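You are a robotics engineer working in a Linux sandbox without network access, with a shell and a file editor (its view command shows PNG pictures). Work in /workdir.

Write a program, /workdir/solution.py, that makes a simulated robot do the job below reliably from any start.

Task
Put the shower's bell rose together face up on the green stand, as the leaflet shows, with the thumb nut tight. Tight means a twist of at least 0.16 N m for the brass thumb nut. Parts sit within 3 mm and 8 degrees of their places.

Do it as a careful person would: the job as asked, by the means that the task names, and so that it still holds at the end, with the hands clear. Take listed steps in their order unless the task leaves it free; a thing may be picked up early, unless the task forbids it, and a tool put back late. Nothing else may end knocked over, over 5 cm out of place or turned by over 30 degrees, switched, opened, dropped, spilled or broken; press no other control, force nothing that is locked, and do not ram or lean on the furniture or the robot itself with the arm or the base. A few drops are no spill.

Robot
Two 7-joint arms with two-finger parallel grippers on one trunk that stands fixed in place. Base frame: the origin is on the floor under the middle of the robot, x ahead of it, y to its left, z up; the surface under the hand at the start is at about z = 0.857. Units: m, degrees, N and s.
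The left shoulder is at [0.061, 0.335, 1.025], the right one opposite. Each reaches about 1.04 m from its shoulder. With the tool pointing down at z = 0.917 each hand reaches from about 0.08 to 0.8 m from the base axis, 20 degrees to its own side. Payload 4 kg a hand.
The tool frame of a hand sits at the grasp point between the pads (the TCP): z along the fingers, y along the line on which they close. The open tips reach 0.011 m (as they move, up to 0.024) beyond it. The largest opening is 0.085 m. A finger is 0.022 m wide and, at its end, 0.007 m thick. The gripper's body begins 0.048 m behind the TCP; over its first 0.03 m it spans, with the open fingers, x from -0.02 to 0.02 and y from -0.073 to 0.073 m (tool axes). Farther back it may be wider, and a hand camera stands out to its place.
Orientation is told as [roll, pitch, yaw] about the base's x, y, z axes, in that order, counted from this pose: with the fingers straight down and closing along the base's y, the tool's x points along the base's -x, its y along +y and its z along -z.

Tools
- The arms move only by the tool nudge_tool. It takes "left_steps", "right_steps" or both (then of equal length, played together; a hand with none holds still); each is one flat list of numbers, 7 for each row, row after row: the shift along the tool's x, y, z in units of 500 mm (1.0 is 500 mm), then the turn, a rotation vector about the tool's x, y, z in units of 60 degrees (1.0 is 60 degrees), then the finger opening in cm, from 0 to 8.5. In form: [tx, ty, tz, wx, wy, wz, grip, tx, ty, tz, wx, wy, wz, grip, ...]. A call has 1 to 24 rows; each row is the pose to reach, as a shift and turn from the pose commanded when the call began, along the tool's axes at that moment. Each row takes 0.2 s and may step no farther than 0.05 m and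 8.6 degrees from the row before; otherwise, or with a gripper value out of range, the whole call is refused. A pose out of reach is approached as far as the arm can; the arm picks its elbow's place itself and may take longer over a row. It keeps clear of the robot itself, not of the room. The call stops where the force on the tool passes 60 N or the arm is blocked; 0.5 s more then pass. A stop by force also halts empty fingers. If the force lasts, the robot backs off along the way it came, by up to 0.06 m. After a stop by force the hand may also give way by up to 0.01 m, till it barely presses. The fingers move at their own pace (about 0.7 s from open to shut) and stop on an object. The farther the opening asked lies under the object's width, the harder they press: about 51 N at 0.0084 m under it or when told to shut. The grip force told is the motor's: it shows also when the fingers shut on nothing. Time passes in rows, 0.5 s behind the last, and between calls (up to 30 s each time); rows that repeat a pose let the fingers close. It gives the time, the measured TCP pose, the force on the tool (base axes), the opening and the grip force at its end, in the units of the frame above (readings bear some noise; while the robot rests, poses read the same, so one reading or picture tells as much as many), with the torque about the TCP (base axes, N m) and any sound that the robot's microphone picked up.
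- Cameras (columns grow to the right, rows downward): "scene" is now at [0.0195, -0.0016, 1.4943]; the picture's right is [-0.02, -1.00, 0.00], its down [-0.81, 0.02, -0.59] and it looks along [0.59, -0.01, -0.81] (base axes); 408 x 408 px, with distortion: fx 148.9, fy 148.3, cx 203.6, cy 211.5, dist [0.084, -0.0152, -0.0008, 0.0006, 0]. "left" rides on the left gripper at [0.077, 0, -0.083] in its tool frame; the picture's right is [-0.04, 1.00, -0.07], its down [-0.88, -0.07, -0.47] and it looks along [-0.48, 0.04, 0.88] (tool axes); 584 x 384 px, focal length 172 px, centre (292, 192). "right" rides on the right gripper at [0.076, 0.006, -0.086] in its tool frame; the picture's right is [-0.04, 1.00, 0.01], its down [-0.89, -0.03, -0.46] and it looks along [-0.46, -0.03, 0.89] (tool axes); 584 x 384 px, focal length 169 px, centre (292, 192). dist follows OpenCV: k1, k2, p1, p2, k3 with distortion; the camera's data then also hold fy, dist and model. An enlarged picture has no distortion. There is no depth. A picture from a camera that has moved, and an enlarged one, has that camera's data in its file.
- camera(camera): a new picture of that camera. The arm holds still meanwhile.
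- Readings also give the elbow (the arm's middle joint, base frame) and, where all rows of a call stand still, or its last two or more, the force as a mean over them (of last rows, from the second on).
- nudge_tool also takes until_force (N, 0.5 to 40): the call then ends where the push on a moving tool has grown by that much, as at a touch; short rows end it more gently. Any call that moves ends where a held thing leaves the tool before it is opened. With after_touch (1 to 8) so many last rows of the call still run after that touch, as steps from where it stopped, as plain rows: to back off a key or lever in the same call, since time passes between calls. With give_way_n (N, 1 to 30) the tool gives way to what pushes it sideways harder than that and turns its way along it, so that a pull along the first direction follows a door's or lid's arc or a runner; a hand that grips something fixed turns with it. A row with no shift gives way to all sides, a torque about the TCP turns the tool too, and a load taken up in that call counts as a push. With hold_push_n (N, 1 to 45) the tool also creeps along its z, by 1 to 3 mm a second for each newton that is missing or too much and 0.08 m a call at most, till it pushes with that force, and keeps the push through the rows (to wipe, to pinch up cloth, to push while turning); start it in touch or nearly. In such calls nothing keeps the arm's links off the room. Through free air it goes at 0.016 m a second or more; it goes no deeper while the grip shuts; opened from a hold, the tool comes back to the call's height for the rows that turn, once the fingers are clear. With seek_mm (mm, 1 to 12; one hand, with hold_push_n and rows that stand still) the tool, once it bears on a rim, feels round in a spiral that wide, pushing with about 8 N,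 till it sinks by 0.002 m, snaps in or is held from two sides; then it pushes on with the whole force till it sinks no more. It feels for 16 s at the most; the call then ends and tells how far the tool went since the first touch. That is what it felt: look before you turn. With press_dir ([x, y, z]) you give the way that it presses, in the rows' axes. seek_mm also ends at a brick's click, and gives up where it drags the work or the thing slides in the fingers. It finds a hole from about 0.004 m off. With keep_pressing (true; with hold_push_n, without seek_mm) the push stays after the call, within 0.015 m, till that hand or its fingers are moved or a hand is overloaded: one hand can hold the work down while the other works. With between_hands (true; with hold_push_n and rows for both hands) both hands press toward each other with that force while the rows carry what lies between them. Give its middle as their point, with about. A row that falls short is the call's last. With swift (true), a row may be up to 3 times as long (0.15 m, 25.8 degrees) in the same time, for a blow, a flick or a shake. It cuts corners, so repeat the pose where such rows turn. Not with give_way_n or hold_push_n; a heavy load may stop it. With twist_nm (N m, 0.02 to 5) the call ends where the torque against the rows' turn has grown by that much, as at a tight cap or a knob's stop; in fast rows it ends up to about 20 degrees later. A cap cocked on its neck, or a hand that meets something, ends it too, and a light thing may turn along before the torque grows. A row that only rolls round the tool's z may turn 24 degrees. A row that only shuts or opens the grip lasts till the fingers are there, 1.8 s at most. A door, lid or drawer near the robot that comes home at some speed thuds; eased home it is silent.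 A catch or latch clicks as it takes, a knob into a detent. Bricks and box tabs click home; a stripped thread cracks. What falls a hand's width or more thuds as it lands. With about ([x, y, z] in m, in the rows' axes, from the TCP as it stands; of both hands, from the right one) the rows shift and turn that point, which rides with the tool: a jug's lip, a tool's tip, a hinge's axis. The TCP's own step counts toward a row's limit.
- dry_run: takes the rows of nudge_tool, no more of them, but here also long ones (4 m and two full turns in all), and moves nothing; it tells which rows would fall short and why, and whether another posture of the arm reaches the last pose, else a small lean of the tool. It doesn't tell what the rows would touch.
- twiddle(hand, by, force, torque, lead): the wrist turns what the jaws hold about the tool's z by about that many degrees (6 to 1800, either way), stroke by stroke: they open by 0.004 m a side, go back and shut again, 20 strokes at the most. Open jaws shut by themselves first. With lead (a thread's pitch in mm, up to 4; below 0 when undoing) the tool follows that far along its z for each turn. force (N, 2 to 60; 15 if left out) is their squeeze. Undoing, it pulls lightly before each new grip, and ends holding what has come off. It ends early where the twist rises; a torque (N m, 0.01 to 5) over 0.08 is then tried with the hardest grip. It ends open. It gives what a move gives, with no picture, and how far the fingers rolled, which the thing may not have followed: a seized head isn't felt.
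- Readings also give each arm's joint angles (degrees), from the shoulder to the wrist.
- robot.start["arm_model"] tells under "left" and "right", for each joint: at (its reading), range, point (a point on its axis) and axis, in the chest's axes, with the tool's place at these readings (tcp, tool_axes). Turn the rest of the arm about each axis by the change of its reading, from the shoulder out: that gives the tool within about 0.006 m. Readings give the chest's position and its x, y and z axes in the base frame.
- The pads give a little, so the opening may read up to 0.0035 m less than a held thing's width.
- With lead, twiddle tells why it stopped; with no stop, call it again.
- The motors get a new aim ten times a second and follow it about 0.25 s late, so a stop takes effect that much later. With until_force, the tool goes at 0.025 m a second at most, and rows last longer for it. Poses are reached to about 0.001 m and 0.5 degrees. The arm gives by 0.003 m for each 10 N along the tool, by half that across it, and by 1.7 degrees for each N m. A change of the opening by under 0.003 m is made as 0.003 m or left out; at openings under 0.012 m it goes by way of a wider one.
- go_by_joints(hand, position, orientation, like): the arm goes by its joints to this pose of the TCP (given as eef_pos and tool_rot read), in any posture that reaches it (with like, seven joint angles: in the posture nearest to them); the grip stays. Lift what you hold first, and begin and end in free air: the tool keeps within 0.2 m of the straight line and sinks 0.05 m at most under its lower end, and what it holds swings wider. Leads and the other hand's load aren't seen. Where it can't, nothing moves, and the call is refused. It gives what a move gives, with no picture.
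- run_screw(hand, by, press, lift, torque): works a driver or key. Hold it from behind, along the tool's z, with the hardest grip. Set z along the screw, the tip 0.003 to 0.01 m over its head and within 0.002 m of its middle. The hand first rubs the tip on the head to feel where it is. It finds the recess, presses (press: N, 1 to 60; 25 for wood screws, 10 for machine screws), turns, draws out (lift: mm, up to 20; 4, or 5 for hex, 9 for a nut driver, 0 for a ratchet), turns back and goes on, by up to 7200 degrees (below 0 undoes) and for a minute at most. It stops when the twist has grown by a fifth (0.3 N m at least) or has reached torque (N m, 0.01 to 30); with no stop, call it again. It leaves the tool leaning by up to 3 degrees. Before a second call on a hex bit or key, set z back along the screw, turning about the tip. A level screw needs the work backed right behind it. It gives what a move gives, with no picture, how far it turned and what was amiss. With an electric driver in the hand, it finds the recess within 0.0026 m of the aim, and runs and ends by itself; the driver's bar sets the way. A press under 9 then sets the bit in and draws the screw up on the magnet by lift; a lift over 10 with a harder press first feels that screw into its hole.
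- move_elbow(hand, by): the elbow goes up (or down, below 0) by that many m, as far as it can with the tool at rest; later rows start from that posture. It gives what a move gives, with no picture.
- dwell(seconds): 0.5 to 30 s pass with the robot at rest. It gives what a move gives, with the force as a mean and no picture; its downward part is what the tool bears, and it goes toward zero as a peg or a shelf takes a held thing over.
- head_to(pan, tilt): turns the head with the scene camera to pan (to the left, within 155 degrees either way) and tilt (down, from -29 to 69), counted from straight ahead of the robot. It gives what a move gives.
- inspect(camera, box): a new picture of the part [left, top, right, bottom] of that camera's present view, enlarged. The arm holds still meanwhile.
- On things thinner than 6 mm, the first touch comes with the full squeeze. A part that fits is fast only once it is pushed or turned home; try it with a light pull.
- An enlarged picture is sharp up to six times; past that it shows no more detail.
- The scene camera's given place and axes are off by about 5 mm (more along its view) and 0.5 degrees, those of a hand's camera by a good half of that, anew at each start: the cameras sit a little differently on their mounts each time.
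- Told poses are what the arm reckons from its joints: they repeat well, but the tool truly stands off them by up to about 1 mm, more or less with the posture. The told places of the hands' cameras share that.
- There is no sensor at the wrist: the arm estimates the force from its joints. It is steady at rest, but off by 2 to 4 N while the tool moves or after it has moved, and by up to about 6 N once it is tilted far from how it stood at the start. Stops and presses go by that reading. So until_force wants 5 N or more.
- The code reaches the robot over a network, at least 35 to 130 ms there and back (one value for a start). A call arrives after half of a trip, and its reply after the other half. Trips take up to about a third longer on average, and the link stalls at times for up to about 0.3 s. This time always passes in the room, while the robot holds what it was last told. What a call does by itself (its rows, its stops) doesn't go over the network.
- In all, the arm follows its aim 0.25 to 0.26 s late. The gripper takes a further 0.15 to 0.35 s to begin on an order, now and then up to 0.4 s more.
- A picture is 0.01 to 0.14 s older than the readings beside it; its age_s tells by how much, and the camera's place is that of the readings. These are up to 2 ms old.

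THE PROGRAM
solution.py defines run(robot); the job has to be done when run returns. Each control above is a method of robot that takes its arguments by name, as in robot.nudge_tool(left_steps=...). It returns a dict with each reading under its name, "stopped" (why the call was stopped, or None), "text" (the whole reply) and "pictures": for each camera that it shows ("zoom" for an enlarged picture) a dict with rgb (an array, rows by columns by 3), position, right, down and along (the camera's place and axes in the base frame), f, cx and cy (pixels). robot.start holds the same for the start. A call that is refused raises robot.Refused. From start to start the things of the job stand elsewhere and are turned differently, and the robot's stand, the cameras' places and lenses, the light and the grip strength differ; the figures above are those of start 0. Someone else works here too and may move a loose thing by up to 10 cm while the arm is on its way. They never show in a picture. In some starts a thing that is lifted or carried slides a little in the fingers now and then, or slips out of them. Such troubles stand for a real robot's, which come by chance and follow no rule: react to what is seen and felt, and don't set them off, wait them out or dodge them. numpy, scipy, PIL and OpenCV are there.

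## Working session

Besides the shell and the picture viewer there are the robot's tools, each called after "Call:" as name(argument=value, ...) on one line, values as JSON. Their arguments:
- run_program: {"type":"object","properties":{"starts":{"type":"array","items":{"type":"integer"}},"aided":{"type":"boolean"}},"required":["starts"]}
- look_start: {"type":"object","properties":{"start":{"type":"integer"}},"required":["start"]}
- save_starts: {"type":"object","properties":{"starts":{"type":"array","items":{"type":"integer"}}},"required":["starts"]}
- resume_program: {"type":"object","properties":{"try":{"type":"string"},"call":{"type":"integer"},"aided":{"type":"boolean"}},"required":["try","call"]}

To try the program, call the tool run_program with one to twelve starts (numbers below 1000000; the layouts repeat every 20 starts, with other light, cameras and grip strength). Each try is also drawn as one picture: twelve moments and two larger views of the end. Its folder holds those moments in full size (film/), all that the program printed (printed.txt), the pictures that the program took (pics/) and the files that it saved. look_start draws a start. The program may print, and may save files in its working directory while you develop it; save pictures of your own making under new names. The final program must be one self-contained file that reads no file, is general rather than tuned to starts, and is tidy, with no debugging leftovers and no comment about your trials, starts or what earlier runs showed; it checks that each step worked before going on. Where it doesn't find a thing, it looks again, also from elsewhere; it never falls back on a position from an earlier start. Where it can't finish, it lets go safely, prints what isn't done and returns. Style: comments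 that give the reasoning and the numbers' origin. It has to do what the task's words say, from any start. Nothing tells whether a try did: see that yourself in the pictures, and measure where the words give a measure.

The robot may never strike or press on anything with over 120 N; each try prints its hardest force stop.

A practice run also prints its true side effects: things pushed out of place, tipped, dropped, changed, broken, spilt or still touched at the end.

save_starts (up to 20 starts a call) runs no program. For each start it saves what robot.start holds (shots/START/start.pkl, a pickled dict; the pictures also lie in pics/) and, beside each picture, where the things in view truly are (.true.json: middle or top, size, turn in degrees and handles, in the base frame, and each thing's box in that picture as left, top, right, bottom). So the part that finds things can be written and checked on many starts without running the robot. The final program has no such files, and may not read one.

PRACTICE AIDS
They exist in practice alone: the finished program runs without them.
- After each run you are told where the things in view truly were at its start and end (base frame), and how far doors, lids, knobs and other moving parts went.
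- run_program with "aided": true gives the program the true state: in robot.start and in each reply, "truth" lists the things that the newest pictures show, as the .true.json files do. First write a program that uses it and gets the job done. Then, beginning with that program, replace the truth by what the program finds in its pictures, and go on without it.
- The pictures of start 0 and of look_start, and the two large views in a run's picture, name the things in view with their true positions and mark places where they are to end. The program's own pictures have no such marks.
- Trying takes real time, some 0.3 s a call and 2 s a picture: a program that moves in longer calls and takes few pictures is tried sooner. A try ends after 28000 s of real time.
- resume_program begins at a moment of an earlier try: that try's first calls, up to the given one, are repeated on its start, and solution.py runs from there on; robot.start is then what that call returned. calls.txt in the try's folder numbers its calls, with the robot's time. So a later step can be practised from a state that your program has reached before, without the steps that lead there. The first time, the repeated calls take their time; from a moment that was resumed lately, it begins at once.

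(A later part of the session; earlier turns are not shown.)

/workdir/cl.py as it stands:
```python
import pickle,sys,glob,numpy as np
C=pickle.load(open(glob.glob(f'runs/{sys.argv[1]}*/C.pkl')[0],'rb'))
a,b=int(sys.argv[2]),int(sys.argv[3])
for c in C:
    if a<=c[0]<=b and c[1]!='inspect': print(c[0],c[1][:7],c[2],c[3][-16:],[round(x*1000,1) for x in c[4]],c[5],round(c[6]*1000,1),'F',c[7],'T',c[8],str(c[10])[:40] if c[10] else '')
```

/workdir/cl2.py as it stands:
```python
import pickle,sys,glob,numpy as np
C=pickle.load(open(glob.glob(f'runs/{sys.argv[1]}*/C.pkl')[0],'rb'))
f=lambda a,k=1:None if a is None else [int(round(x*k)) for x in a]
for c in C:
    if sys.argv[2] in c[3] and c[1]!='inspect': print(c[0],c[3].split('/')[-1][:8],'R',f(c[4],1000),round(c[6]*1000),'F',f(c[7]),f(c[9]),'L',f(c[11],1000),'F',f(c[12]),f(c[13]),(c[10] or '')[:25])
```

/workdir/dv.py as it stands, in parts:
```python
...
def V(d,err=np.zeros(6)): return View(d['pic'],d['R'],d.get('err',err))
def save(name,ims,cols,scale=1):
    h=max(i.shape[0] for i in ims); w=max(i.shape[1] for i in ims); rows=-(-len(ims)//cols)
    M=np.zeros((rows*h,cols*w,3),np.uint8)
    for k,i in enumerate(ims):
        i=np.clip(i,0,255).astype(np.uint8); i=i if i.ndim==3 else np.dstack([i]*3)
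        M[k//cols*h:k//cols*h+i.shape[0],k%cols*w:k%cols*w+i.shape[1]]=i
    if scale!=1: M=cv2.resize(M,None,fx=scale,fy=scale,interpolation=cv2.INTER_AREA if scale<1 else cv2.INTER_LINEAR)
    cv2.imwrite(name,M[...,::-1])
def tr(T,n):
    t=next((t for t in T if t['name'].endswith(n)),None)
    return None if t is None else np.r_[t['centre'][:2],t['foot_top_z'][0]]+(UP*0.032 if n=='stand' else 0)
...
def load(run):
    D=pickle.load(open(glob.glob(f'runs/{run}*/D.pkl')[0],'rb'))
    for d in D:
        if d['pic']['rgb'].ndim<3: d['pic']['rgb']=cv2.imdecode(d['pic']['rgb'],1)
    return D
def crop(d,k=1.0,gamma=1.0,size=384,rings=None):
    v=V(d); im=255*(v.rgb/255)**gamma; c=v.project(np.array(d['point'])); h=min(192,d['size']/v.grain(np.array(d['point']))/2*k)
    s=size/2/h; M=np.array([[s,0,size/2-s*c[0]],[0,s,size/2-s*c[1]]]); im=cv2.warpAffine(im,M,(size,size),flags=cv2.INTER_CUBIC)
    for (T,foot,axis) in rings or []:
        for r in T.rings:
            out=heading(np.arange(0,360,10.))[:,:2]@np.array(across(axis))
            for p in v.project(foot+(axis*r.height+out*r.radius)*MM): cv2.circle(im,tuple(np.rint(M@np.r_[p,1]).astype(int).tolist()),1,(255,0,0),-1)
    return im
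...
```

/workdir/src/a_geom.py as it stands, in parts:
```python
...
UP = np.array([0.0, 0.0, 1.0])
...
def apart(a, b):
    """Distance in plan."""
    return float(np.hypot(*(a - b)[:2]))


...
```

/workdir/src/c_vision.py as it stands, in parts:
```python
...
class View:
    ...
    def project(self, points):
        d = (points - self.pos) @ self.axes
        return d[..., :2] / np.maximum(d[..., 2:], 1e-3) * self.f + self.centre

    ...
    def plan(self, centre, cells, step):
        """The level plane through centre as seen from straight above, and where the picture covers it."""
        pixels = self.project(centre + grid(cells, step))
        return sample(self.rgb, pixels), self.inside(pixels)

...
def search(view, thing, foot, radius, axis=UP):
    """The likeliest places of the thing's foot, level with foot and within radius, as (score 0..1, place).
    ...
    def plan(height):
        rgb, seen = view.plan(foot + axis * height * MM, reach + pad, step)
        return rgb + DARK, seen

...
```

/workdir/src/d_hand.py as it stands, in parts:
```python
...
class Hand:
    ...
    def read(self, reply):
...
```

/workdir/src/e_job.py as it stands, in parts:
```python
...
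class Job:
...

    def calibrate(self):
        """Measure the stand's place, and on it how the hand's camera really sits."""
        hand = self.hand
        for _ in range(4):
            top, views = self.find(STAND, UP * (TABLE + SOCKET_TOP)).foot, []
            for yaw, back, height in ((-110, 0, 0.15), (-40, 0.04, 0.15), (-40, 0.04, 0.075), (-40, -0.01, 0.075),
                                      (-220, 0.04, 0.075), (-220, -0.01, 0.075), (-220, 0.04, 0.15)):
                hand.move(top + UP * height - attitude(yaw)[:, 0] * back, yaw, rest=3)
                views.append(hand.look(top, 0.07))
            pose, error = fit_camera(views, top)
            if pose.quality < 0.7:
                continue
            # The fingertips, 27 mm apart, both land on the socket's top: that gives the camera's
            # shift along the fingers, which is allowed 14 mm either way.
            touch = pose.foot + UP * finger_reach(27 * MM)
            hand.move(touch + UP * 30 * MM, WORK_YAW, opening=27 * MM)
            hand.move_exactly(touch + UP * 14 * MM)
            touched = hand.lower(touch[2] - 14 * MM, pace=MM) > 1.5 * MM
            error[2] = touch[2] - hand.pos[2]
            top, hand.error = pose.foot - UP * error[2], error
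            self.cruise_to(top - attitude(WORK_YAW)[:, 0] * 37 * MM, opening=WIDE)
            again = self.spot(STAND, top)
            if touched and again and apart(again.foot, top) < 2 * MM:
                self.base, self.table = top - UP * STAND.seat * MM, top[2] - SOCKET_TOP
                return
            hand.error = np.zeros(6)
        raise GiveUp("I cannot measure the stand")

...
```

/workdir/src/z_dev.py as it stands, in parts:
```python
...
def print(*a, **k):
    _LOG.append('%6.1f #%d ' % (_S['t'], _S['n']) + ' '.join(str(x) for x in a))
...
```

```bash
cd /workdir; for s in 61 63 64 65; do echo == $s; grep 'MESS\| The \|side \[\|!!\|<< turn_face\|Stopped' runs/037_start$s/log.txt | grep -v "twiddle" | sed 's/Pose//; s/stopped in row/r/' | cut -c1-170 | head -42; done
```

```text
== 61
 193.9 #121 << turn_face_up flow limiter None gap 36.1  
 193.9 #121 MESS flip flow limiter
 202.4 #125 !! nudge_tool  ['r 7 (right hand): the force on the tool passed its limit at 67 N (the readings are from after the stop); the commanded pose is now the measur
 220.6 #136       side [32, 33, 34, 35] limiter None TRUE [290, 9] z[871, 881] yaw58 tilt180
 244.6 #148       side [38, 39, 40, 41] limiter None 
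 265.5 #158       side [44, 45, 46] limiter None TRUE [290, 9] z[871, 881] yaw58 tilt180
 284.0 #168       side [49, 50, 51] limiter None TRUE [290, 9] z[871, 881] yaw58 tilt180
 302.8 #178       side [54, 55, 56] limiter None 
 330.5 #192       side [59, 60, 61, 62, 63] limiter None TRUE [290, 9] z[871, 881] yaw58 tilt180
 415.1 #229 << turn_face_up flow limiter None gap 36.1  
 530.2 #295 << turn_face_up grit screen None gap 44.0  
 530.2 #295 MESS flip grit screen
 613.8 #333 << turn_face_up grit screen None gap 44.0  
 731.5 #403 << turn_face_up spreader disc None gap 58.5  
 731.5 #403 MESS flip spreader disc
 811.6 #440 << turn_face_up spreader disc None gap 58.5  
 966.7 #538 << turn_face_up nozzle plate None gap 73.1  
 966.7 #538 MESS flip nozzle plate
1051.8 #576 << turn_face_up nozzle plate None gap 73.1  
1141.4 #633 MESS failed the fingers did not close on it
1155.6 #640 !! nudge_tool  ['right hand out of reach, approached as far as the arm can: row 5 (row 5: joint 4 at its end (1 is at the shoulder); short by 0.017 m and 5.0 
1157.5 #641 !! nudge_tool  ['right hand out of reach, approached as far as the arm can: row 6 (row 6: joint 4 at its end (1 is at the shoulder); short by 0.003 m and 0.0 
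1159.7 #642 !! nudge_tool  ['right hand out of reach, approached as far as the arm can: row 8 (row 8: joint 4 at its end (1 is at the shoulder); short by 0.004 m and 0.0 
1200.9 #668 The thumb nut: the fingers did not close on it.
1222.4 #681 The thumb nut: the fingers did not close on it.
1245.6 #694 The thumb nut: the fingers did not close on it.
1269.5 #707 The thumb nut: the fingers did not close on it.
1292.7 #721 The thumb nut: the fingers did not close on it.
1308.0 #730 The thumb nut: it is no longer where it was.
1324.0 #739 The thumb nut: it is no longer where it was.
1340.6 #748 The thumb nut: it is no longer where it was.
1342.2 #749 Stopped: the thumb nut is not in its place after eight tries. Not done: mounting the thumb nut, tightening the nut.
== 63
 216.1 #150 !! nudge_tool  ['r 8 (left hand): the force on the tool passed its limit at 69 N (the readings are from after the stop) (hand on the other arm); the commanded
 242.9 #158 << turn_face_up flow limiter None gap 36.4  
 242.9 #158 MESS flip flow limiter
 273.4 #175       side [32, 33, 34, 35, 36] limiter ([380.    3.  866.8] ax[-30.5 -48.5] q0.84) z0.00 TRUE [377, -2] z[857, 878] yaw148 tilt90
 291.5 #182 The flow limiter: something is in the fingers' way.
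 379.9 #227 Stopped: I cannot find the flow limiter. Not done: mounting the flow limiter, mounting the grit screen, mounting the spreader disc, mounting the gasket, mount
== 64
 198.7 #125 << turn_face_up flow limiter None gap 36.3  
 198.7 #125 MESS flip flow limiter
 221.2 #138       side [32, 33, 34] limiter None TRUE [366, -21] z[868, 878] yaw0 tilt180
 239.6 #148       side [37, 38, 39] limiter None TRUE [366, -21] z[868, 878] yaw0 tilt180
 257.6 #158       side [42, 43, 44] limiter None TRUE [366, -21] z[868, 878] yaw0 tilt180
 276.2 #168       side [47, 48, 49] limiter None TRUE [366, -21] z[868, 878] yaw0 tilt180
 294.8 #178       side [52, 53, 54] limiter None TRUE [366, -21] z[868, 878] yaw0 tilt180
 322.1 #192       side [57, 58, 59, 60, 61] limiter None TRUE [366, -21] z[868, 878] yaw0 tilt180
 408.6 #228 << turn_face_up flow limiter None gap 36.1  
 533.2 #298 << turn_face_up grit screen None gap 43.9  
 533.2 #298 MESS flip grit screen
 621.5 #338 << turn_face_up grit screen None gap 43.9  
 738.1 #401 << turn_face_up spreader disc None gap 58.0  
 738.1 #401 MESS flip spreader disc
 823.2 #439 << turn_face_up spreader disc None gap 57.5  
 982.4 #538 << turn_face_up nozzle plate None gap 72.9  
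 982.4 #538 MESS flip nozzle plate
1066.6 #577 << turn_face_up nozzle plate None gap 72.5  
1180.3 #641 MESS edge thumb nut
1208.4 #658       side [155, 156, 157, 158, 159] nut None TRUE [323, 164] z[868, 893] yaw26 tilt90
1237.2 #673       side [162, 163, 164, 165, 166] nut None TRUE [323, 164] z[868, 893] yaw26 tilt90
1267.6 #688       side [169, 170, 171, 172, 173] nut None TRUE [323, 164] z[868, 893] yaw26 tilt90
1298.9 #703       side [176, 177, 178, 179, 180] nut None TRUE [323, 164] z[868, 893] yaw26 tilt90
1328.7 #718       side [183, 184, 185, 186, 187] nut None TRUE [323, 164] z[868, 893] yaw26 tilt90
1358.9 #733       side [190, 191, 192, 193, 194] nut None TRUE [323, 164] z[868, 893] yaw26 tilt90
1384.5 #746 !! nudge_tool  ['r 2 (right hand): the held thing left the tool; the commanded pose is now the measured one'] [0.3232, 0.1622, 0.9158]
1384.5 #746 The thumb nut: it slipped out of the fingers.
1409.2 #760 The thumb nut: the fingers did not close on it.
1454.1 #795 !! nudge_tool  ['the right forearm leant on something, up to 4 N', 'r 2 (right hand): the force on the tool passed its limit at 63 N (the readings are from af
1475.7 #818 !! nudge_tool  ['the right forearm leant on something, up to 4 N', 'r 2 (right hand): the force on the tool passed its limit at 60 N (the readings are from af
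1477.4 #820 !! nudge_tool  ['the right forearm leant on something, up to 4 N', "r 4 (right hand): the force on the tool changed by as much as was asked; the commanded pos
1483.7 #827 !! nudge_tool  ['the right forearm leant on something, up to 71 N', 'hardest press of base, trunk or arm so far: 71 N', 'r 2 (right hand): the arm was blocked
1485.2 #829 !! nudge_tool  ['the right forearm leant on something, up to 63 N', 'hardest press of base, trunk or arm so far: 71 N', 'r 3 (right hand): the arm was blocked
1487.5 #832 !! nudge_tool  ['the right forearm leant on something, up to 67 N', 'hardest press of base, trunk or arm so far: 71 N', 'r 2 (right hand): the arm was blocked
1492.7 #838 !! nudge_tool  ['hardest press of base, trunk or arm so far: 71 N', "r 4 (right hand): the force on the tool changed by as much as was asked; the commanded po
1503.0 #849 !! nudge_tool  ['hardest press of base, trunk or arm so far: 71 N', "r 3 (right hand): the force on the tool changed by as much as was asked; the commanded po
1516.4 #863 !! nudge_tool  ['hardest press of base, trunk or arm so far: 71 N', "r 6 (right hand): the force on the tool changed by as much as was asked; the commanded po
1517.6 #864 !! nudge_tool  ['hardest press of base, trunk or arm so far: 71 N', "r 3 (right hand): the force on the tool changed by as much as was asked; the commanded po
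1525.2 #872 !! nudge_tool  ['hardest press of base, trunk or arm so far: 71 N', "r 6 (right hand): the force on the tool changed by as much as was asked; the commanded po
1526.5 #873 !! nudge_tool  ['hardest press of base, trunk or arm so far: 71 N', "r 3 (right hand): the force on the tool changed by as much as was asked; the commanded po
1526.5 #873 The thumb nut: it does not go into its place.
1535.8 #878 !! nudge_tool  ['hardest press of base, trunk or arm so far: 71 N', "r 10 (right hand): the force on the tool changed by as much as was asked; the commanded p
== 65
 222.2 #145 !! nudge_tool  ['left hand out of reach, approached as far as the arm can: row 16 (row 16: joint 6 at its end (1 is at the shoulder); short by 0.014 m and 4.0
 244.2 #152 << turn_face_up flow limiter None gap 36.0  
 244.2 #152 MESS flip flow limiter
 271.5 #167       side [46, 47, 48, 49] limiter None TRUE [265, -226] z[875, 885] yaw45 tilt180
 299.8 #180       side [52, 53, 54, 55] limiter None TRUE [265, -226] z[875, 885] yaw45 tilt180
 328.1 #193       side [58, 59, 60, 61] limiter None TRUE [265, -226] z[875, 885] yaw45 tilt180
 351.8 #204       side [64, 65, 66] limiter None TRUE [265, -226] z[875, 885] yaw45 tilt180
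 370.1 #214       side [69, 70, 71] limiter None TRUE [265, -226] z[875, 885] yaw45 tilt180
 396.7 #228       side [74, 75, 76, 77, 78] limiter None TRUE [265, -226] z[875, 885] yaw45 tilt180
 467.9 #260 !! nudge_tool  ['left hand out of reach, approached as far as the arm can: row 16 (row 16: joint 6 at its end (1 is at the shoulder); short by 0.014 m and 4.0
 490.2 #267 << turn_face_up flow limiter None gap 36.0  
 596.0 #337 !! nudge_tool  ['left hand out of reach, approached as far as the arm can: row 16 (row 16: joint 6 at its end (1 is at the shoulder); short by 0.014 m and 4.0
 618.0 #344 << turn_face_up grit screen None gap 44.0  
 618.0 #344 MESS flip grit screen
 677.4 #374 The grit screen: the fingers did not close on it.
 691.8 #381 !! nudge_tool  ['right hand out of reach, approached as far as the arm can: row 6 (row 6: joint 4 at its end (1 is at the shoulder); short by 0.014 m and 7.0 
 693.3 #382 !! nudge_tool  ['right hand out of reach, approached as far as the arm can: row 4 (row 4: joint 4 at its end (1 is at the shoulder); short by 0.004 m and 0.0 
 694.7 #383 !! nudge_tool  ['right hand out of reach, approached as far as the arm can: row 4 (row 4: joint 4 at its end (1 is at the shoulder); short by 0.004 m and 0.0 
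 696.2 #384 !! nudge_tool  ['right hand out of reach, approached as far as the arm can: row 4 (row 4: joint 4 at its end (1 is at the shoulder); short by 0.004 m and 0.0 
 827.8 #442 Stopped: I cannot find the grit screen. Not done: mounting the grit screen, mounting the spreader disc, mounting the gasket, mounting the nozzle plate, mounti
```

```bash
cd /workdir; grep -n 'newcomers' runs/037_start6[145]/log.txt | cut -c18-200 | head -12; python3 cl.py 037_start61 123 127 | cut -c1-150; echo; python3 cl2.py 037_start63 turn_face | sed -n '9,24p' | cut -c1-170; echo;  python3 cl2.py 037_start65 turn_face_up:screen | tail -12 | cut -c1-170; sed -n '/#344/,/#374/p' runs/037_start65/log.txt | grep 'rec\|measure' | cut -c1-170;  sed -n '/turn_face_up:limiter/,/#150/p' runs/037_start63/log.txt | grep 'rec\|measure' | cut -c1-170 | head -4
```

```text
log.txt:82: 197.0 #123       newcomers ['[ 338.7 -174.4  876.8]', '[ 380.7 -177.4  876.8]', '[ 355.2 -147.4  876.8]', '[ 352.2 -202.9  876.8]', '[ 386.7 -145.9  876.8]', '[479.7 229.1
log.txt:179: 533.2 #297       newcomers ['[ 340.2 -174.4  876.4]', '[ 377.7 -169.9  876.4]', '[ 361.2 -202.9  876.4]', '[293.7   7.1 876.4]', '[ 356.7 -141.4  876.4]', '[ 323.7 -205.9
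log.txt:253: 734.5 #405       newcomers ['[ 355.7 -146.3  876.2]', '[274.7 146.2 876.2]', '[358.7 -95.3 876.2]', '[318.2 -83.3 876.2]', '[276.2 188.2 876.2]', '[478.7 218.2 876.2]']
log.txt:365: 969.7 #540       newcomers ['[343.7 212.6 876.4]', '[331.7 -99.4 876.4]', '[468.2 415.1 876.4]', '[285.2 341.6 876.4]', '[463.7 365.6 876.4]', '[493.7 473.6 876.4]']
log.txt:82: 201.7 #127       newcomers ['[ 465.3 -233.9  873.3]', '[ 505.8 -232.4  873.3]', '[ 478.8 -199.4  873.3]', '[ 487.8 -257.9  873.3]', '[ 510.3 -200.9  873.3]', '[570.3 154.6
log.txt:180: 536.2 #300       newcomers ['[ 466.8 -232.4  872.9]', '[ 502.8 -230.9  872.9]', '[366.3 -20.9 872.9]', '[ 478.8 -199.4  872.9]', '[ 486.3 -262.4  872.9]', '[ 514.8 -197.9
log.txt:252: 741.1 #403       newcomers ['[346.5 130.9 872.7]', '[570.  150.4 872.7]', '[463.5  19.9 872.7]', '[576.  108.4 872.7]', '[589.5 315.4 872.7]', '[565.5 192.4 872.7]']
log.txt:354: 985.4 #540       newcomers ['[403.6 193.3 872.8]', '[465.1  19.3 872.8]', '[574.6 122.8 872.8]', '[415.6 241.3 872.8]', '[568.6 172.3 872.8]']
log.txt:424:1183.5 #643       newcomers ['[569.7 155.3 876. ]', '[574.2 120.8 876. ]', '[457.2  14.3 876. ]', '[563.7 186.8 876. ]', '[512.7  44.3 876. ]', '[580.2  89.3 876. ]']
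log.txt:103: 247.2 #154       newcomers ['[ 371.1 -402.5  879.9]', '[ 413.1 -381.5  879.9]', '[ 383.1 -372.5  879.9]', '[ 413.1 -413.   879.9]', '[ 464.1 -402.5  879.9]', '[509.1 -63.
log.txt:207: 621.1 #346       newcomers ['[ 374.1 -399.5  879.5]', '[ 411.6 -393.5  879.5]', '[ 269.1 -227.   879.5]', '[ 435.6 -357.5  879.5]', '[ 389.1 -366.5  879.5]', '[ 251.1 -51
124 nudge_t 199.9 /find:limiter [400.2, -192.9, 1175.7] [0.0, -0.1, -90.3] 84.8 F [0.2, 1.4, 1.2] T [-0.36, 0.06, 0.05] 
125 nudge_t 202.4 /find:limiter [406.0, -192.0, 1045.1] [2.5, -2.7, -90.5] 84.8 F [1.9, 2.4, 6.8] T [-0.55, 0.29, 0.12] stopped in row 7 (right hand):
127 nudge_t 203.9 /find:limiter [354.9, -147.9, 1006.2] [-0.3, 0.7, -89.9] 84.8 F [0.6, 0.0, -0.4] T [-0.05, 0.08, 0.09] 

140 turn_fac R [420, -1, 1121] 21 F [-1, -1, 0] [52, 24, 17, 62, -7, 94, 53] L [360, 400, 1191] F [-2, 0, 1] [-2, -1, 11, 81, 0, 100, 133] 
141 turn_fac R [420, -1, 1212] 21 F [1, 0, 1] [14, 18, 15, 115, -94, 93, 132] L [360, 400, 1191] F [-2, 0, 0] [-2, -1, 11, 81, 0, 100, 133] 
142 turn_fac R [420, -1, 1212] 21 F [-1, 1, 3] [14, 18, 15, 115, -94, 93, 132] L [408, 190, 1208] F [2, -2, -1] [-10, 14, 18, 103, -66, 107, 57] 
143 turn_fac R [420, -1, 1212] 21 F [0, 1, 2] [14, 18, 15, 115, -94, 93, 132] L [419, 142, 1212] F [2, 0, -1] [-8, 20, 14, 112, -79, 109, 44] 
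144 turn_fac R [420, -1, 1212] 21 F [0, 1, 3] [14, 18, 15, 115, -94, 93, 132] L [419, 67, 1212] F [3, 0, -3] [0, 18, 10, 115, -86, 99, 44] 
145 turn_fac R [420, -1, 1212] 21 F [0, 1, 3] [14, 18, 15, 115, -94, 93, 132] L [420, 66, 1212] F [3, 0, -3] [0, 18, 10, 115, -86, 99, 43] 
146 turn_fac R [420, -1, 1212] 21 F [0, 1, 3] [14, 18, 15, 115, -94, 93, 132] L [420, 45, 1212] F [4, -1, -2] [3, 18, 8, 115, -88, 96, 43] 
147 turn_fac R [420, -1, 1212] 21 F [0, 1, 3] [14, 18, 15, 115, -94, 93, 132] L [420, 42, 1212] F [4, -1, -2] [3, 18, 8, 115, -89, 95, 43] 
148 turn_fac R [420, -1, 1212] 21 F [0, 0, 4] [14, 18, 15, 115, -94, 93, 132] L [420, 42, 1212] F [4, -1, -4] [3, 18, 8, 115, -89, 95, 43] 
149 turn_fac R [416, 1, 1212] 36 F [-6, 2, 5] [15, 18, 14, 115, -94, 93, 133] L [424, 43, 1212] F [10, -3, -4] [3, 18, 8, 115, -89, 95, 43] 
150 turn_fac R [403, -32, 1214] 36 F [1, 0, 5] [10, 19, 15, 114, -88, 100, 133] L [410, 12, 1214] F [4, -2, -1] [6, 18, 6, 114, -90, 93, 42] stopped in row 8 (left ha
151 turn_fac R [398, -330, 1160] 36 F [-2, -1, 0] [16, 3, 17, 82, -1, 95, 96] L [412, 12, 1212] F [4, -1, -1] [6, 18, 6, 114, -90, 93, 43] 
152 turn_fac R [398, -330, 1161] 36 F [-1, -1, -1] [16, 3, 17, 82, -1, 95, 96] L [372, -49, 1162] F [-1, 0, 2] [51, 26, 1, 52, 0, 103, -48] 
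153 turn_fac R [398, -330, 1161] 36 F [-1, -1, -1] [16, 3, 17, 82, -1, 95, 96] L [371, -47, 916] F [-1, -1, 2] [51, 31, 1, 89, 0, 60, -48] 
154 turn_fac R [398, -330, 1161] 36 F [0, -1, -1] [16, 3, 17, 82, -1, 95, 96] L [371, -48, 881] F [-1, 0, 3] [51, 34, 1, 92, 0, 54, -48] stopped in row 20 (left h
155 turn_fac R [398, -330, 1161] 36 F [0, -1, -1] [16, 3, 17, 82, -1, 95, 96] L [371, -48, 881] F [-1, 0, 2] [51, 34, 1, 92, 0, 54, -48] stopped in row 3 (left ha

363 turn_fac R [266, -227, 1059] 29 F [1, 0, -1] [2, -11, -20, 113, -4, 78, 70] L [358, 402, 1188] F [0, 1, 0] [8, -1, 22, 81, 0, 100, 134] 
364 turn_fac R [266, -227, 1139] 29 F [0, -1, -1] [-1, -12, -20, 99, -4, 93, 71] L [358, 402, 1188] F [0, 1, 0] [8, -1, 22, 81, 0, 100, 134] 
365 turn_fac R [420, 1, 1138] 29 F [0, -1, 0] [26, 28, -33, 57, 15, 99, 37] L [358, 402, 1188] F [0, 1, 0] [8, -1, 22, 81, 0, 100, 134] 
366 turn_fac R [420, 0, 1229] 29 F [1, 1, 1] [-38, 26, -56, 112, -82, 65, 128] L [358, 402, 1188] F [0, 2, 0] [8, -1, 22, 81, 0, 100, 134] 
367 turn_fac R [420, 0, 1229] 29 F [1, 0, 0] [-38, 26, -56, 112, -82, 65, 128] L [409, 193, 1220] F [0, 2, -1] [1, 14, 33, 101, -68, 113, 56] 
368 turn_fac R [420, 0, 1229] 29 F [1, 0, 0] [-38, 26, -56, 112, -82, 65, 128] L [420, 146, 1227] F [-2, 1, -1] [-8, 19, 15, 110, -80, 110, 41] 
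369 turn_fac R [420, 0, 1229] 29 F [1, 0, 0] [-38, 26, -56, 112, -82, 65, 128] L [419, 71, 1227] F [-1, 0, 0] [0, 17, 10, 113, -86, 100, 40] 
370 turn_fac R [420, 0, 1229] 29 F [1, 0, 0] [-38, 26, -56, 112, -82, 65, 128] L [420, 69, 1228] F [-1, 1, -1] [0, 17, 10, 113, -86, 99, 40] 
371 turn_fac R [420, 0, 1229] 29 F [1, 0, 0] [-38, 26, -56, 112, -82, 65, 128] L [420, 47, 1229] F [0, 1, 0] [3, 16, 9, 113, -88, 96, 39] 
372 turn_fac R [420, 0, 1229] 29 F [1, 0, 0] [-38, 26, -56, 112, -82, 65, 128] L [420, 44, 1229] F [-1, 0, -1] [3, 16, 9, 113, -89, 96, 39] 
373 turn_fac R [421, -1, 1228] 29 F [1, -3, 1] [-38, 26, -56, 112, -82, 65, 128] L [420, 45, 1229] F [-1, 3, 0] [3, 16, 9, 113, -88, 96, 39] 
374 turn_fac R [420, 0, 1229] 29 F [1, 0, 1] [-38, 26, -56, 112, -82, 65, 128] L [419, 43, 1229] F [-1, 0, 0] [3, 16, 9, 114, -89, 96, 39] 
 627.6 #351       rec v102 screen Pose([ 265.7 -227.5  883.6] ax[-0.6 -1.6] q1.00) z-1.00 TRUE [266, -228] z[875, 884] yaw120 tilt180 
 637.7 #355       rec v104 screen Pose([ 265.9 -227.   875. ] ax[-0.  -0.1] q1.00) TRUE [266, -228] z[875, 884] yaw120 tilt180
 647.0 #361 >> /turn_face_up:screen/pick:screen/measure_held:screen joints [  2.   0. -24. 132.   0.  48.  64.]
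 647.0 #362       rec v105 screen Pose([ 265.9 -227.3  900.2] ax[-0.1 -0.4] q0.85) TRUE [266, -228] z[900, 909] yaw120 tilt180
 647.0 #362 << measure_held grit screen False gap 28.8 Pose([-0.2 -0.3 25.9] ax[ 0.  -0.2] q0.85) z-1.00 
 174.7 #132       rec v27 limiter Pose([353.8 -19.9 857.2] ax[0.  0.2] q1.00) TRUE [353, -20] z[857, 867] yaw-84 tilt0
 181.6 #136 >> /turn_face_up:limiter/pick:limiter/measure_held:limiter joints [ 56.  25.  13. 103.  -7.  53.  50.]
 181.6 #137       rec v28 limiter Pose([353.6 -19.8 882.6] ax[-0.   0.2] q1.00) TRUE [353, -20] z[883, 893] yaw-85 tilt0
 181.6 #137 << measure_held flow limiter True gap 20.8 Pose([ 0.3 -0.1 25.1] ax[ 0.1 -0. ] q1.00) z-1.00 
```

```bash
cd /workdir; grep 'newcomers' runs/037_start64/log.txt | tail -3 | cut -c1-200; python3 -c "
from dv import *
D=load('037_start64')
for i in (155,162,169,176,183,190): print(i,np.array(D[i]['point']))
i0=min((155,162,169,176,183,190),key=lambda i:apart(np.array(D[i]['point']),np.array([.323,.164,0])))
save('pics/m.png',[crop(D[i],1.0,size=220) for i in range(i0-2,i0+5)],7)
"; sed -n '/#733/,/#795/p' runs/037_start64/log.txt | grep 'rec ' | cut -c1-150
```

```text
 741.1 #403       newcomers ['[346.5 130.9 872.7]', '[570.  150.4 872.7]', '[463.5  19.9 872.7]', '[576.  108.4 872.7]', '[589.5 315.4 872.7]', '[565.5 192.4 872.7]']
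 985.4 #540       newcomers ['[403.6 193.3 872.8]', '[465.1  19.3 872.8]', '[574.6 122.8 872.8]', '[415.6 241.3 872.8]', '[568.6 172.3 872.8]']
1183.5 #643       newcomers ['[569.7 155.3 876. ]', '[574.2 120.8 876. ]', '[457.2  14.3 876. ]', '[563.7 186.8 876. ]', '[512.7  44.3 876. ]', '[580.2  89.3 876. ]']
155 [0.4572 0.0143 0.8772]
162 [0.5127 0.0443 0.8772]
169 [0.5637 0.1868 0.8772]
176 [0.5697 0.1553 0.8772]
183 [0.5742 0.1208 0.8772]
190 [0.5802 0.0893 0.8772]
1368.1 #738       rec v196 nut Pose([326.6 159.1 873.1] ax[-8.8 26.7] q0.48) TRUE [323, 164] z[868, 893] yaw26 tilt90 
1377.6 #742       rec v198 nut Pose([323.9 157.9 880.5] ax[-4.4 42.1] q0.54) z0.67 TRUE [323, 164] z[868, 893] yaw26 tilt90
1389.5 #751       rec v200 nut Pose([304.5 163.8 876.2] ax[29.6  8.8] q0.48) TRUE [311, 163] z[866, 895] yaw14 tilt90 
1400.2 #755       rec v202 nut Pose([314.2 160.3 877.8] ax[ 6.7 24.8] q0.53) TRUE [311, 163] z[866, 895] yaw14 tilt90
1415.3 #765       rec v204 nut Pose([309.6 152.3 879.8] ax[ 2.6 41.8] q0.48) z0.68 TRUE [312, 161] z[865, 896] yaw15 tilt90 
1424.3 #769       rec v206 nut Pose([309.1 151.3 873.9] ax[ 6.6 39.3] q0.57) TRUE [312, 161] z[865, 896] yaw15 tilt90
1431.6 #774       rec v207 nut Pose([309.6 158.7 910.8] ax[ 0.7 47. ] q0.62) z0.57 TRUE [309, 163] z[888, 921] yaw18 tilt87
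1436.9 #777       rec v208 plate Pose([ 477.1 -192.9  945.7] ax[0. 0.] q0.77) TRUE [477, -192] z[945, 954] yaw-143 tilt0
1443.2 #784       rec v209 nut Pose([ 476.4 -194.2  972. ] ax[1.5 1.6] q0.68) TRUE [476, -187] z[956, 986] yaw-51 tilt141
1448.6 #790       rec v210 nut Pose([ 477.9 -194.3  973.7] ax[-3.9  1.5] q0.61) TRUE [476, -185] z[956, 985] yaw-54 tilt141
```

View /workdir/pics/m.png

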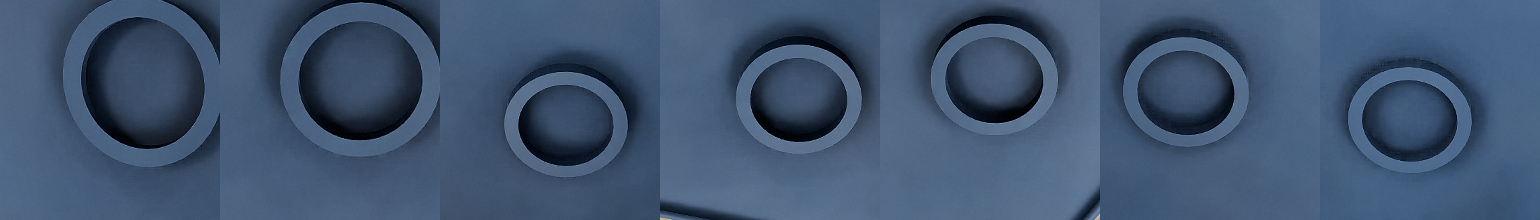

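```bash
cd /workdir; grep '#125 !!' runs/037_start61/log.txt; grep -i 'force' runs/037_start61/printed.txt | head -3; python3 cl2.py 037_start61 find:limiter | sed -n '3,9p' | cut -c1-150; python3 -c "
from dv import *
D=load('037_start61')
for d in D[28:34]: print(d['n'],d['p'])
print([t for d in D for t in d['truth'] if 'leaflet' in t['name']][:1])
print([t for d in D for t in d['truth'] if 'leaflet' in t['name']][-1:])
"; sed -n '124,127p' runs/037_start61/calls.txt | cut -c1-300; ls runs/037_start61/film
```

```text
 202.4 #125 !! nudge_tool  ['stopped in row 7 (right hand): the force on the tool passed its limit at 67 N (the readings are from after the stop); the commanded pose is now the measured one'] [0.406, -0.192, 1.0451]
122 overview R [392, 16, 1175] 85 F [-1, 0, 1] [43, 25, -6, 51, 3, 104, 122] L [360, 399, 1191] F [0, -1, -1] [-17, 0, -4, 80, 0, 100, 133] 
124 find:lim R [400, -193, 1176] 85 F [0, 1, 1] [30, 7, 10, 75, -1, 98, 69] L [360, 398, 1191] F [0, -1, 0] [-17, 0, -4, 80, 0, 100, 133] 
125 find:lim R [406, -192, 1045] 85 F [2, 2, 7] [30, 9, 7, 98, 2, 73, 65] L [360, 399, 1191] F [-1, 0, 0] [-17, 0, -4, 80, 0, 100, 133] stopped in row
127 find:lim R [355, -148, 1006] 85 F [1, 0, 0] [34, 8, 3, 106, -1, 66, 60] L [360, 399, 1191] F [-1, 0, 1] [-17, 0, -4, 80, 0, 100, 133] 
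129 examine_ R [306, -141, 1006] 85 F [0, 0, 1] [30, 3, -6, 111, -1, 66, 136] L [360, 399, 1191] F [-1, 0, 0] [-17, 0, -4, 80, 0, 100, 133] 
131 examine_ R [344, -99, 1007] 85 F [-1, 1, 1] [36, 10, -2, 103, -1, 67, 64] L [360, 399, 1191] F [-1, 0, 0] [-17, 0, -4, 80, 0, 100, 133] 
133 examine_ R [397, -120, 1007] 85 F [-1, 1, 0] [40, 14, 12, 98, -4, 68, 5] L [360, 399, 1191] F [-1, 0, 0] [-17, 0, -4, 80, 0, 100, 133] 
101 [0.2907 0.0088 0.9215]
123 [0.392  0.0159 1.1749]
126 [ 0.406  -0.192   1.0451]
128 [ 0.3549 -0.1479  1.0062]
130 [ 0.3055 -0.1409  1.0064]
132 [ 0.344  -0.0988  1.0071]
[]
[]
124 199.9 s nudge_tool
125 202.4 s nudge_tool
126 202.5 s inspect
127 203.9 s nudge_tool
00_0s.png
01_43s.png
02_88s.png
03_126s.png
04_212s.png
05_300s.png
06_470s.png
07_650s.png
08_801s.png
09_938s.png
10_1156s.png
11_1344s.png
```

```bash
cd /workdir; python3 - <<'EOF'
import json,glob,numpy as np
for s in range(20):
    T={}
    for f in glob.glob(f'shots/{s}/pics/*.true.json'):
        j=json.load(open(f)); j=j if isinstance(j,list) else j.get('things',j)
        for t in j: T.setdefault(t['name'],t)
    st=T['green holding stand']; L=T.get('bell rose leaflet')
    c=lambda t:t.get('centre') or t.get('middle')
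    print(s,c(st),L and (c(L),L['size'],L.get('yaw')), L and np.round(np.array(c(L))-c(st),3), L and round(c(L)[1]+max(L['size'][:2])/2-c(st)[1],3))
EOF
python3 -c "
from dv import *
D=load('037_start61'); save('pics/m.png',[D[29]['pic']['rgb'],D[0]['pic']['rgb']],2)"
```

```text
0 [0.469, -0.172, 0.873] None None None
1 [0.351, -0.135, 0.881] None None None
2 [0.484, -0.233, 0.881] None None None
3 [0.472, -0.181, 0.867] None None None
4 [0.477, -0.193, 0.878] None None None
5 [0.357, -0.354, 0.885] None None None
6 [0.402, -0.298, 0.882] None None None
7 [0.376, -0.271, 0.876] None None None
8 [0.328, -0.305, 0.885] None None None
9 [0.378, -0.326, 0.871] None None None
10 [0.434, -0.217, 0.88] ([0.44, -0.564, 0.996], [0.42, 0.193, 0.265], -86.0) [ 0.006 -0.347  0.116] -0.137
11 [0.408, -0.188, 0.867] None None None
12 [0.442, -0.254, 0.882] None None None
13 [0.438, -0.231, 0.885] None None None
14 [0.399, -0.26, 0.879] None None None
15 [0.343, -0.211, 0.879] None None None
16 [0.369, -0.239, 0.871] None None None
17 [0.4, -0.185, 0.883] None None None
18 [0.463, -0.169, 0.878] None None None
19 [0.333, -0.138, 0.873] None None None
```

View /workdir/pics/m.png

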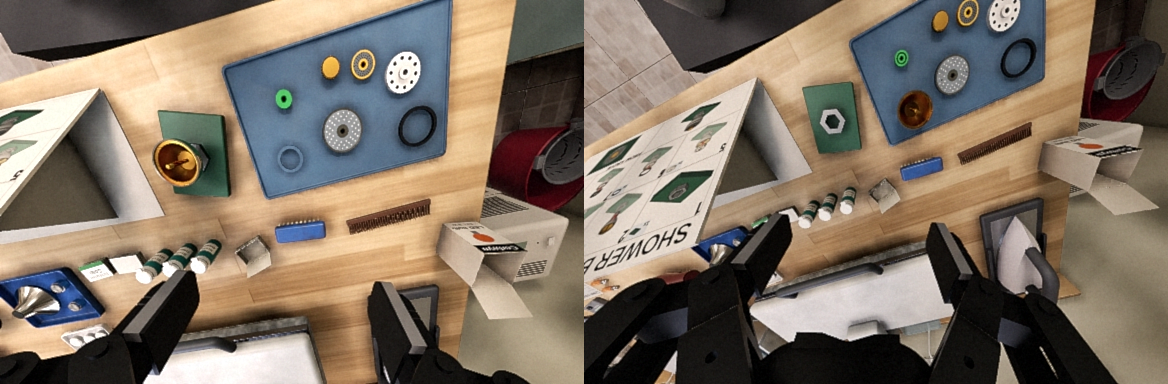

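```bash
cd /workdir; cat > t9.py <<'EOF'
from dv import *
import re
ims={}
for p in sorted(glob.glob('runs/03[0-4]*/D.pkl')+glob.glob('runs/02[6-9]*/D.pkl')):
    s=int(re.search(r'start(\d+)',p).group(1))
    if s%20 in ims: continue
    D=pickle.load(open(p,'rb'))
    if not D or 'calibrate' not in D[0]['tag'] or not D[0]['truth']: continue
    d=D[0]
    if d['pic']['rgb'].ndim<3: d['pic']['rgb']=cv2.imdecode(d['pic']['rgb'],1)
    st=next((tr(e['truth'],'stand') for e in D if tr(e['truth'],'stand') is not None))-UP*0.032
    L=[t for e in D for t in e['truth'] if 'leaflet' in t['name']]
    if L: print(s,np.array(L[0]['centre'])-st,L[0]['size'],L[0]['yaw'])
    rgb,seen=V(d).plan(st+[0,-0.05,0],110,0.0015); rgb=np.ascontiguousarray(rgb)
    for y in (-90,-130): rgb[::3,int(110+(y+50)/1.5)]=(255,0,0)
    cv2.putText(rgb,str(s),(185,15),0,0.5,(0,0,255)); ims[s%20]=rgb
save('pics/m.png',[ims[k] for k in sorted(ims)],7)
EOF
python3 t9.py
```

```text
41 [ 0.009 -0.308  0.133] [0.42, 0.193, 0.265] -86.0
53 [ 0.011 -0.363  0.132] [0.42, 0.193, 0.265] -94.0
54 [ 0.019 -0.301  0.133] [0.42, 0.193, 0.265] -91.0
56 [ 0.016 -0.297  0.133] [0.42, 0.193, 0.265] -96.0
60 [ 0.023 -0.341  0.133] [0.42, 0.193, 0.265] -83.0
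69 [ 0.02  -0.302  0.133] [0.42, 0.193, 0.265] -90.0
```

View /workdir/pics/m.png

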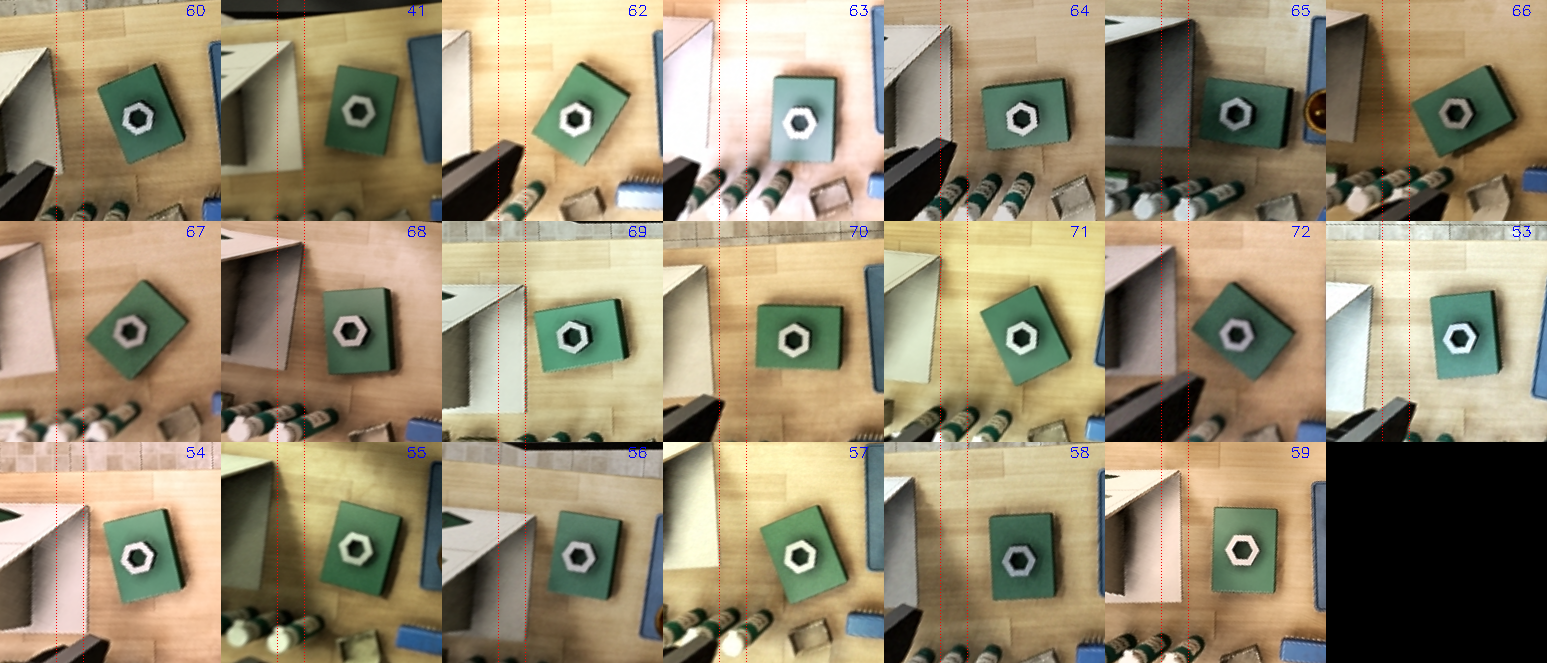

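```bash
cd /workdir; python3 - <<'EOF'
import pickle,glob,numpy as np
C=pickle.load(open('runs/034_start69/C.pkl','rb'))
n=0
for c in C:
    if ('run_down' in c[3] or 'tighten' in c[3]) and c[1] in('twiddle',) :
        n+=1
        if n<3 or n>10: print(c[0],c[1],round(c[2],1),c[4],c[5],c[9][6],c[14])
EOF
grep -h -o "stand Pose([^)]*) TRUE [^z]*" runs/0[23]*/log.txt >/dev/null; python3 - <<'EOF'
import glob,re,numpy as np
for f in sorted(glob.glob('/workdir/runs/0[23]*/log.txt')):
    L=[(int(a),int(b)) for a,b in re.findall(r'rec v\d+ stand .*?TRUE \[(-?\d+), (-?\d+)\]',open(f).read())]
    if L and np.abs(np.array(L[-1])-L[0]).max()>4: print(f.split('/')[-2],L[0],np.array(L[-1])-L[0],[i for i,l in enumerate(L) if abs(l[0]-L[0][0])+abs(l[1]-L[0][1])>4][0],len(L))
EOF
python3 -c "
from dv import *
D=load('034_start69'); ims=[]
for i in (0,13): ims.append(D[i]['pic']['rgb'])
d=D[0]; v=V(d); st=tr(D[4]['truth'],'stand')-UP*0.032; im=d['pic']['rgb'].copy()
for x,z in ((-0.0765,0),(0.1165,0),(0.02,0.265),(0.06,0.265),(0.1165,0.265)):
    cv2.circle(im,tuple(np.rint(v.project(st+[x,-0.092,z])).astype(int).tolist()),3,(255,0,0),-1)
save('pics/m.png',[im,cv2.imread('shots/9/pics/000_scene.png')[...,::-1]],2)"
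```

```text
306 twiddle 443.0 [0.3195, -0.3165, 0.9816] [0.2, 0.0, 90.3] -92.4 180.0
309 twiddle 459.4 [0.3198, -0.317, 0.9809] [0.3, -0.1, 93.1] -89.3 180.0
336 twiddle 617.5 [0.32, -0.3165, 0.9772] [0.0, 0.1, 93.4] -89.3 180.0
339 twiddle 640.9 [0.3199, -0.3167, 0.9778] [-0.4, -0.3, 174.0] -7.8 144.0
359 twiddle 682.2 [0.3183, -0.3159, 0.9785] [-0.4, 0.0, 91.3] -91.1 40.0
361 twiddle 697.0 [0.3197, -0.3165, 0.9785] [-0.1, 0.5, 108.6] -74.3 18.0
363 twiddle 710.6 [0.3176, -0.317, 0.9783] [0.2, 0.4, 119.4] -63.6 8.0
032_start41 (351, -135) [-55 -34] 2 8
033_start61 (351, -135) [64  4] 2 7
034_start69 (378, -326) [-59  10] 3 9
037_start65 (357, -354) [ 30 -10] 3 9
```

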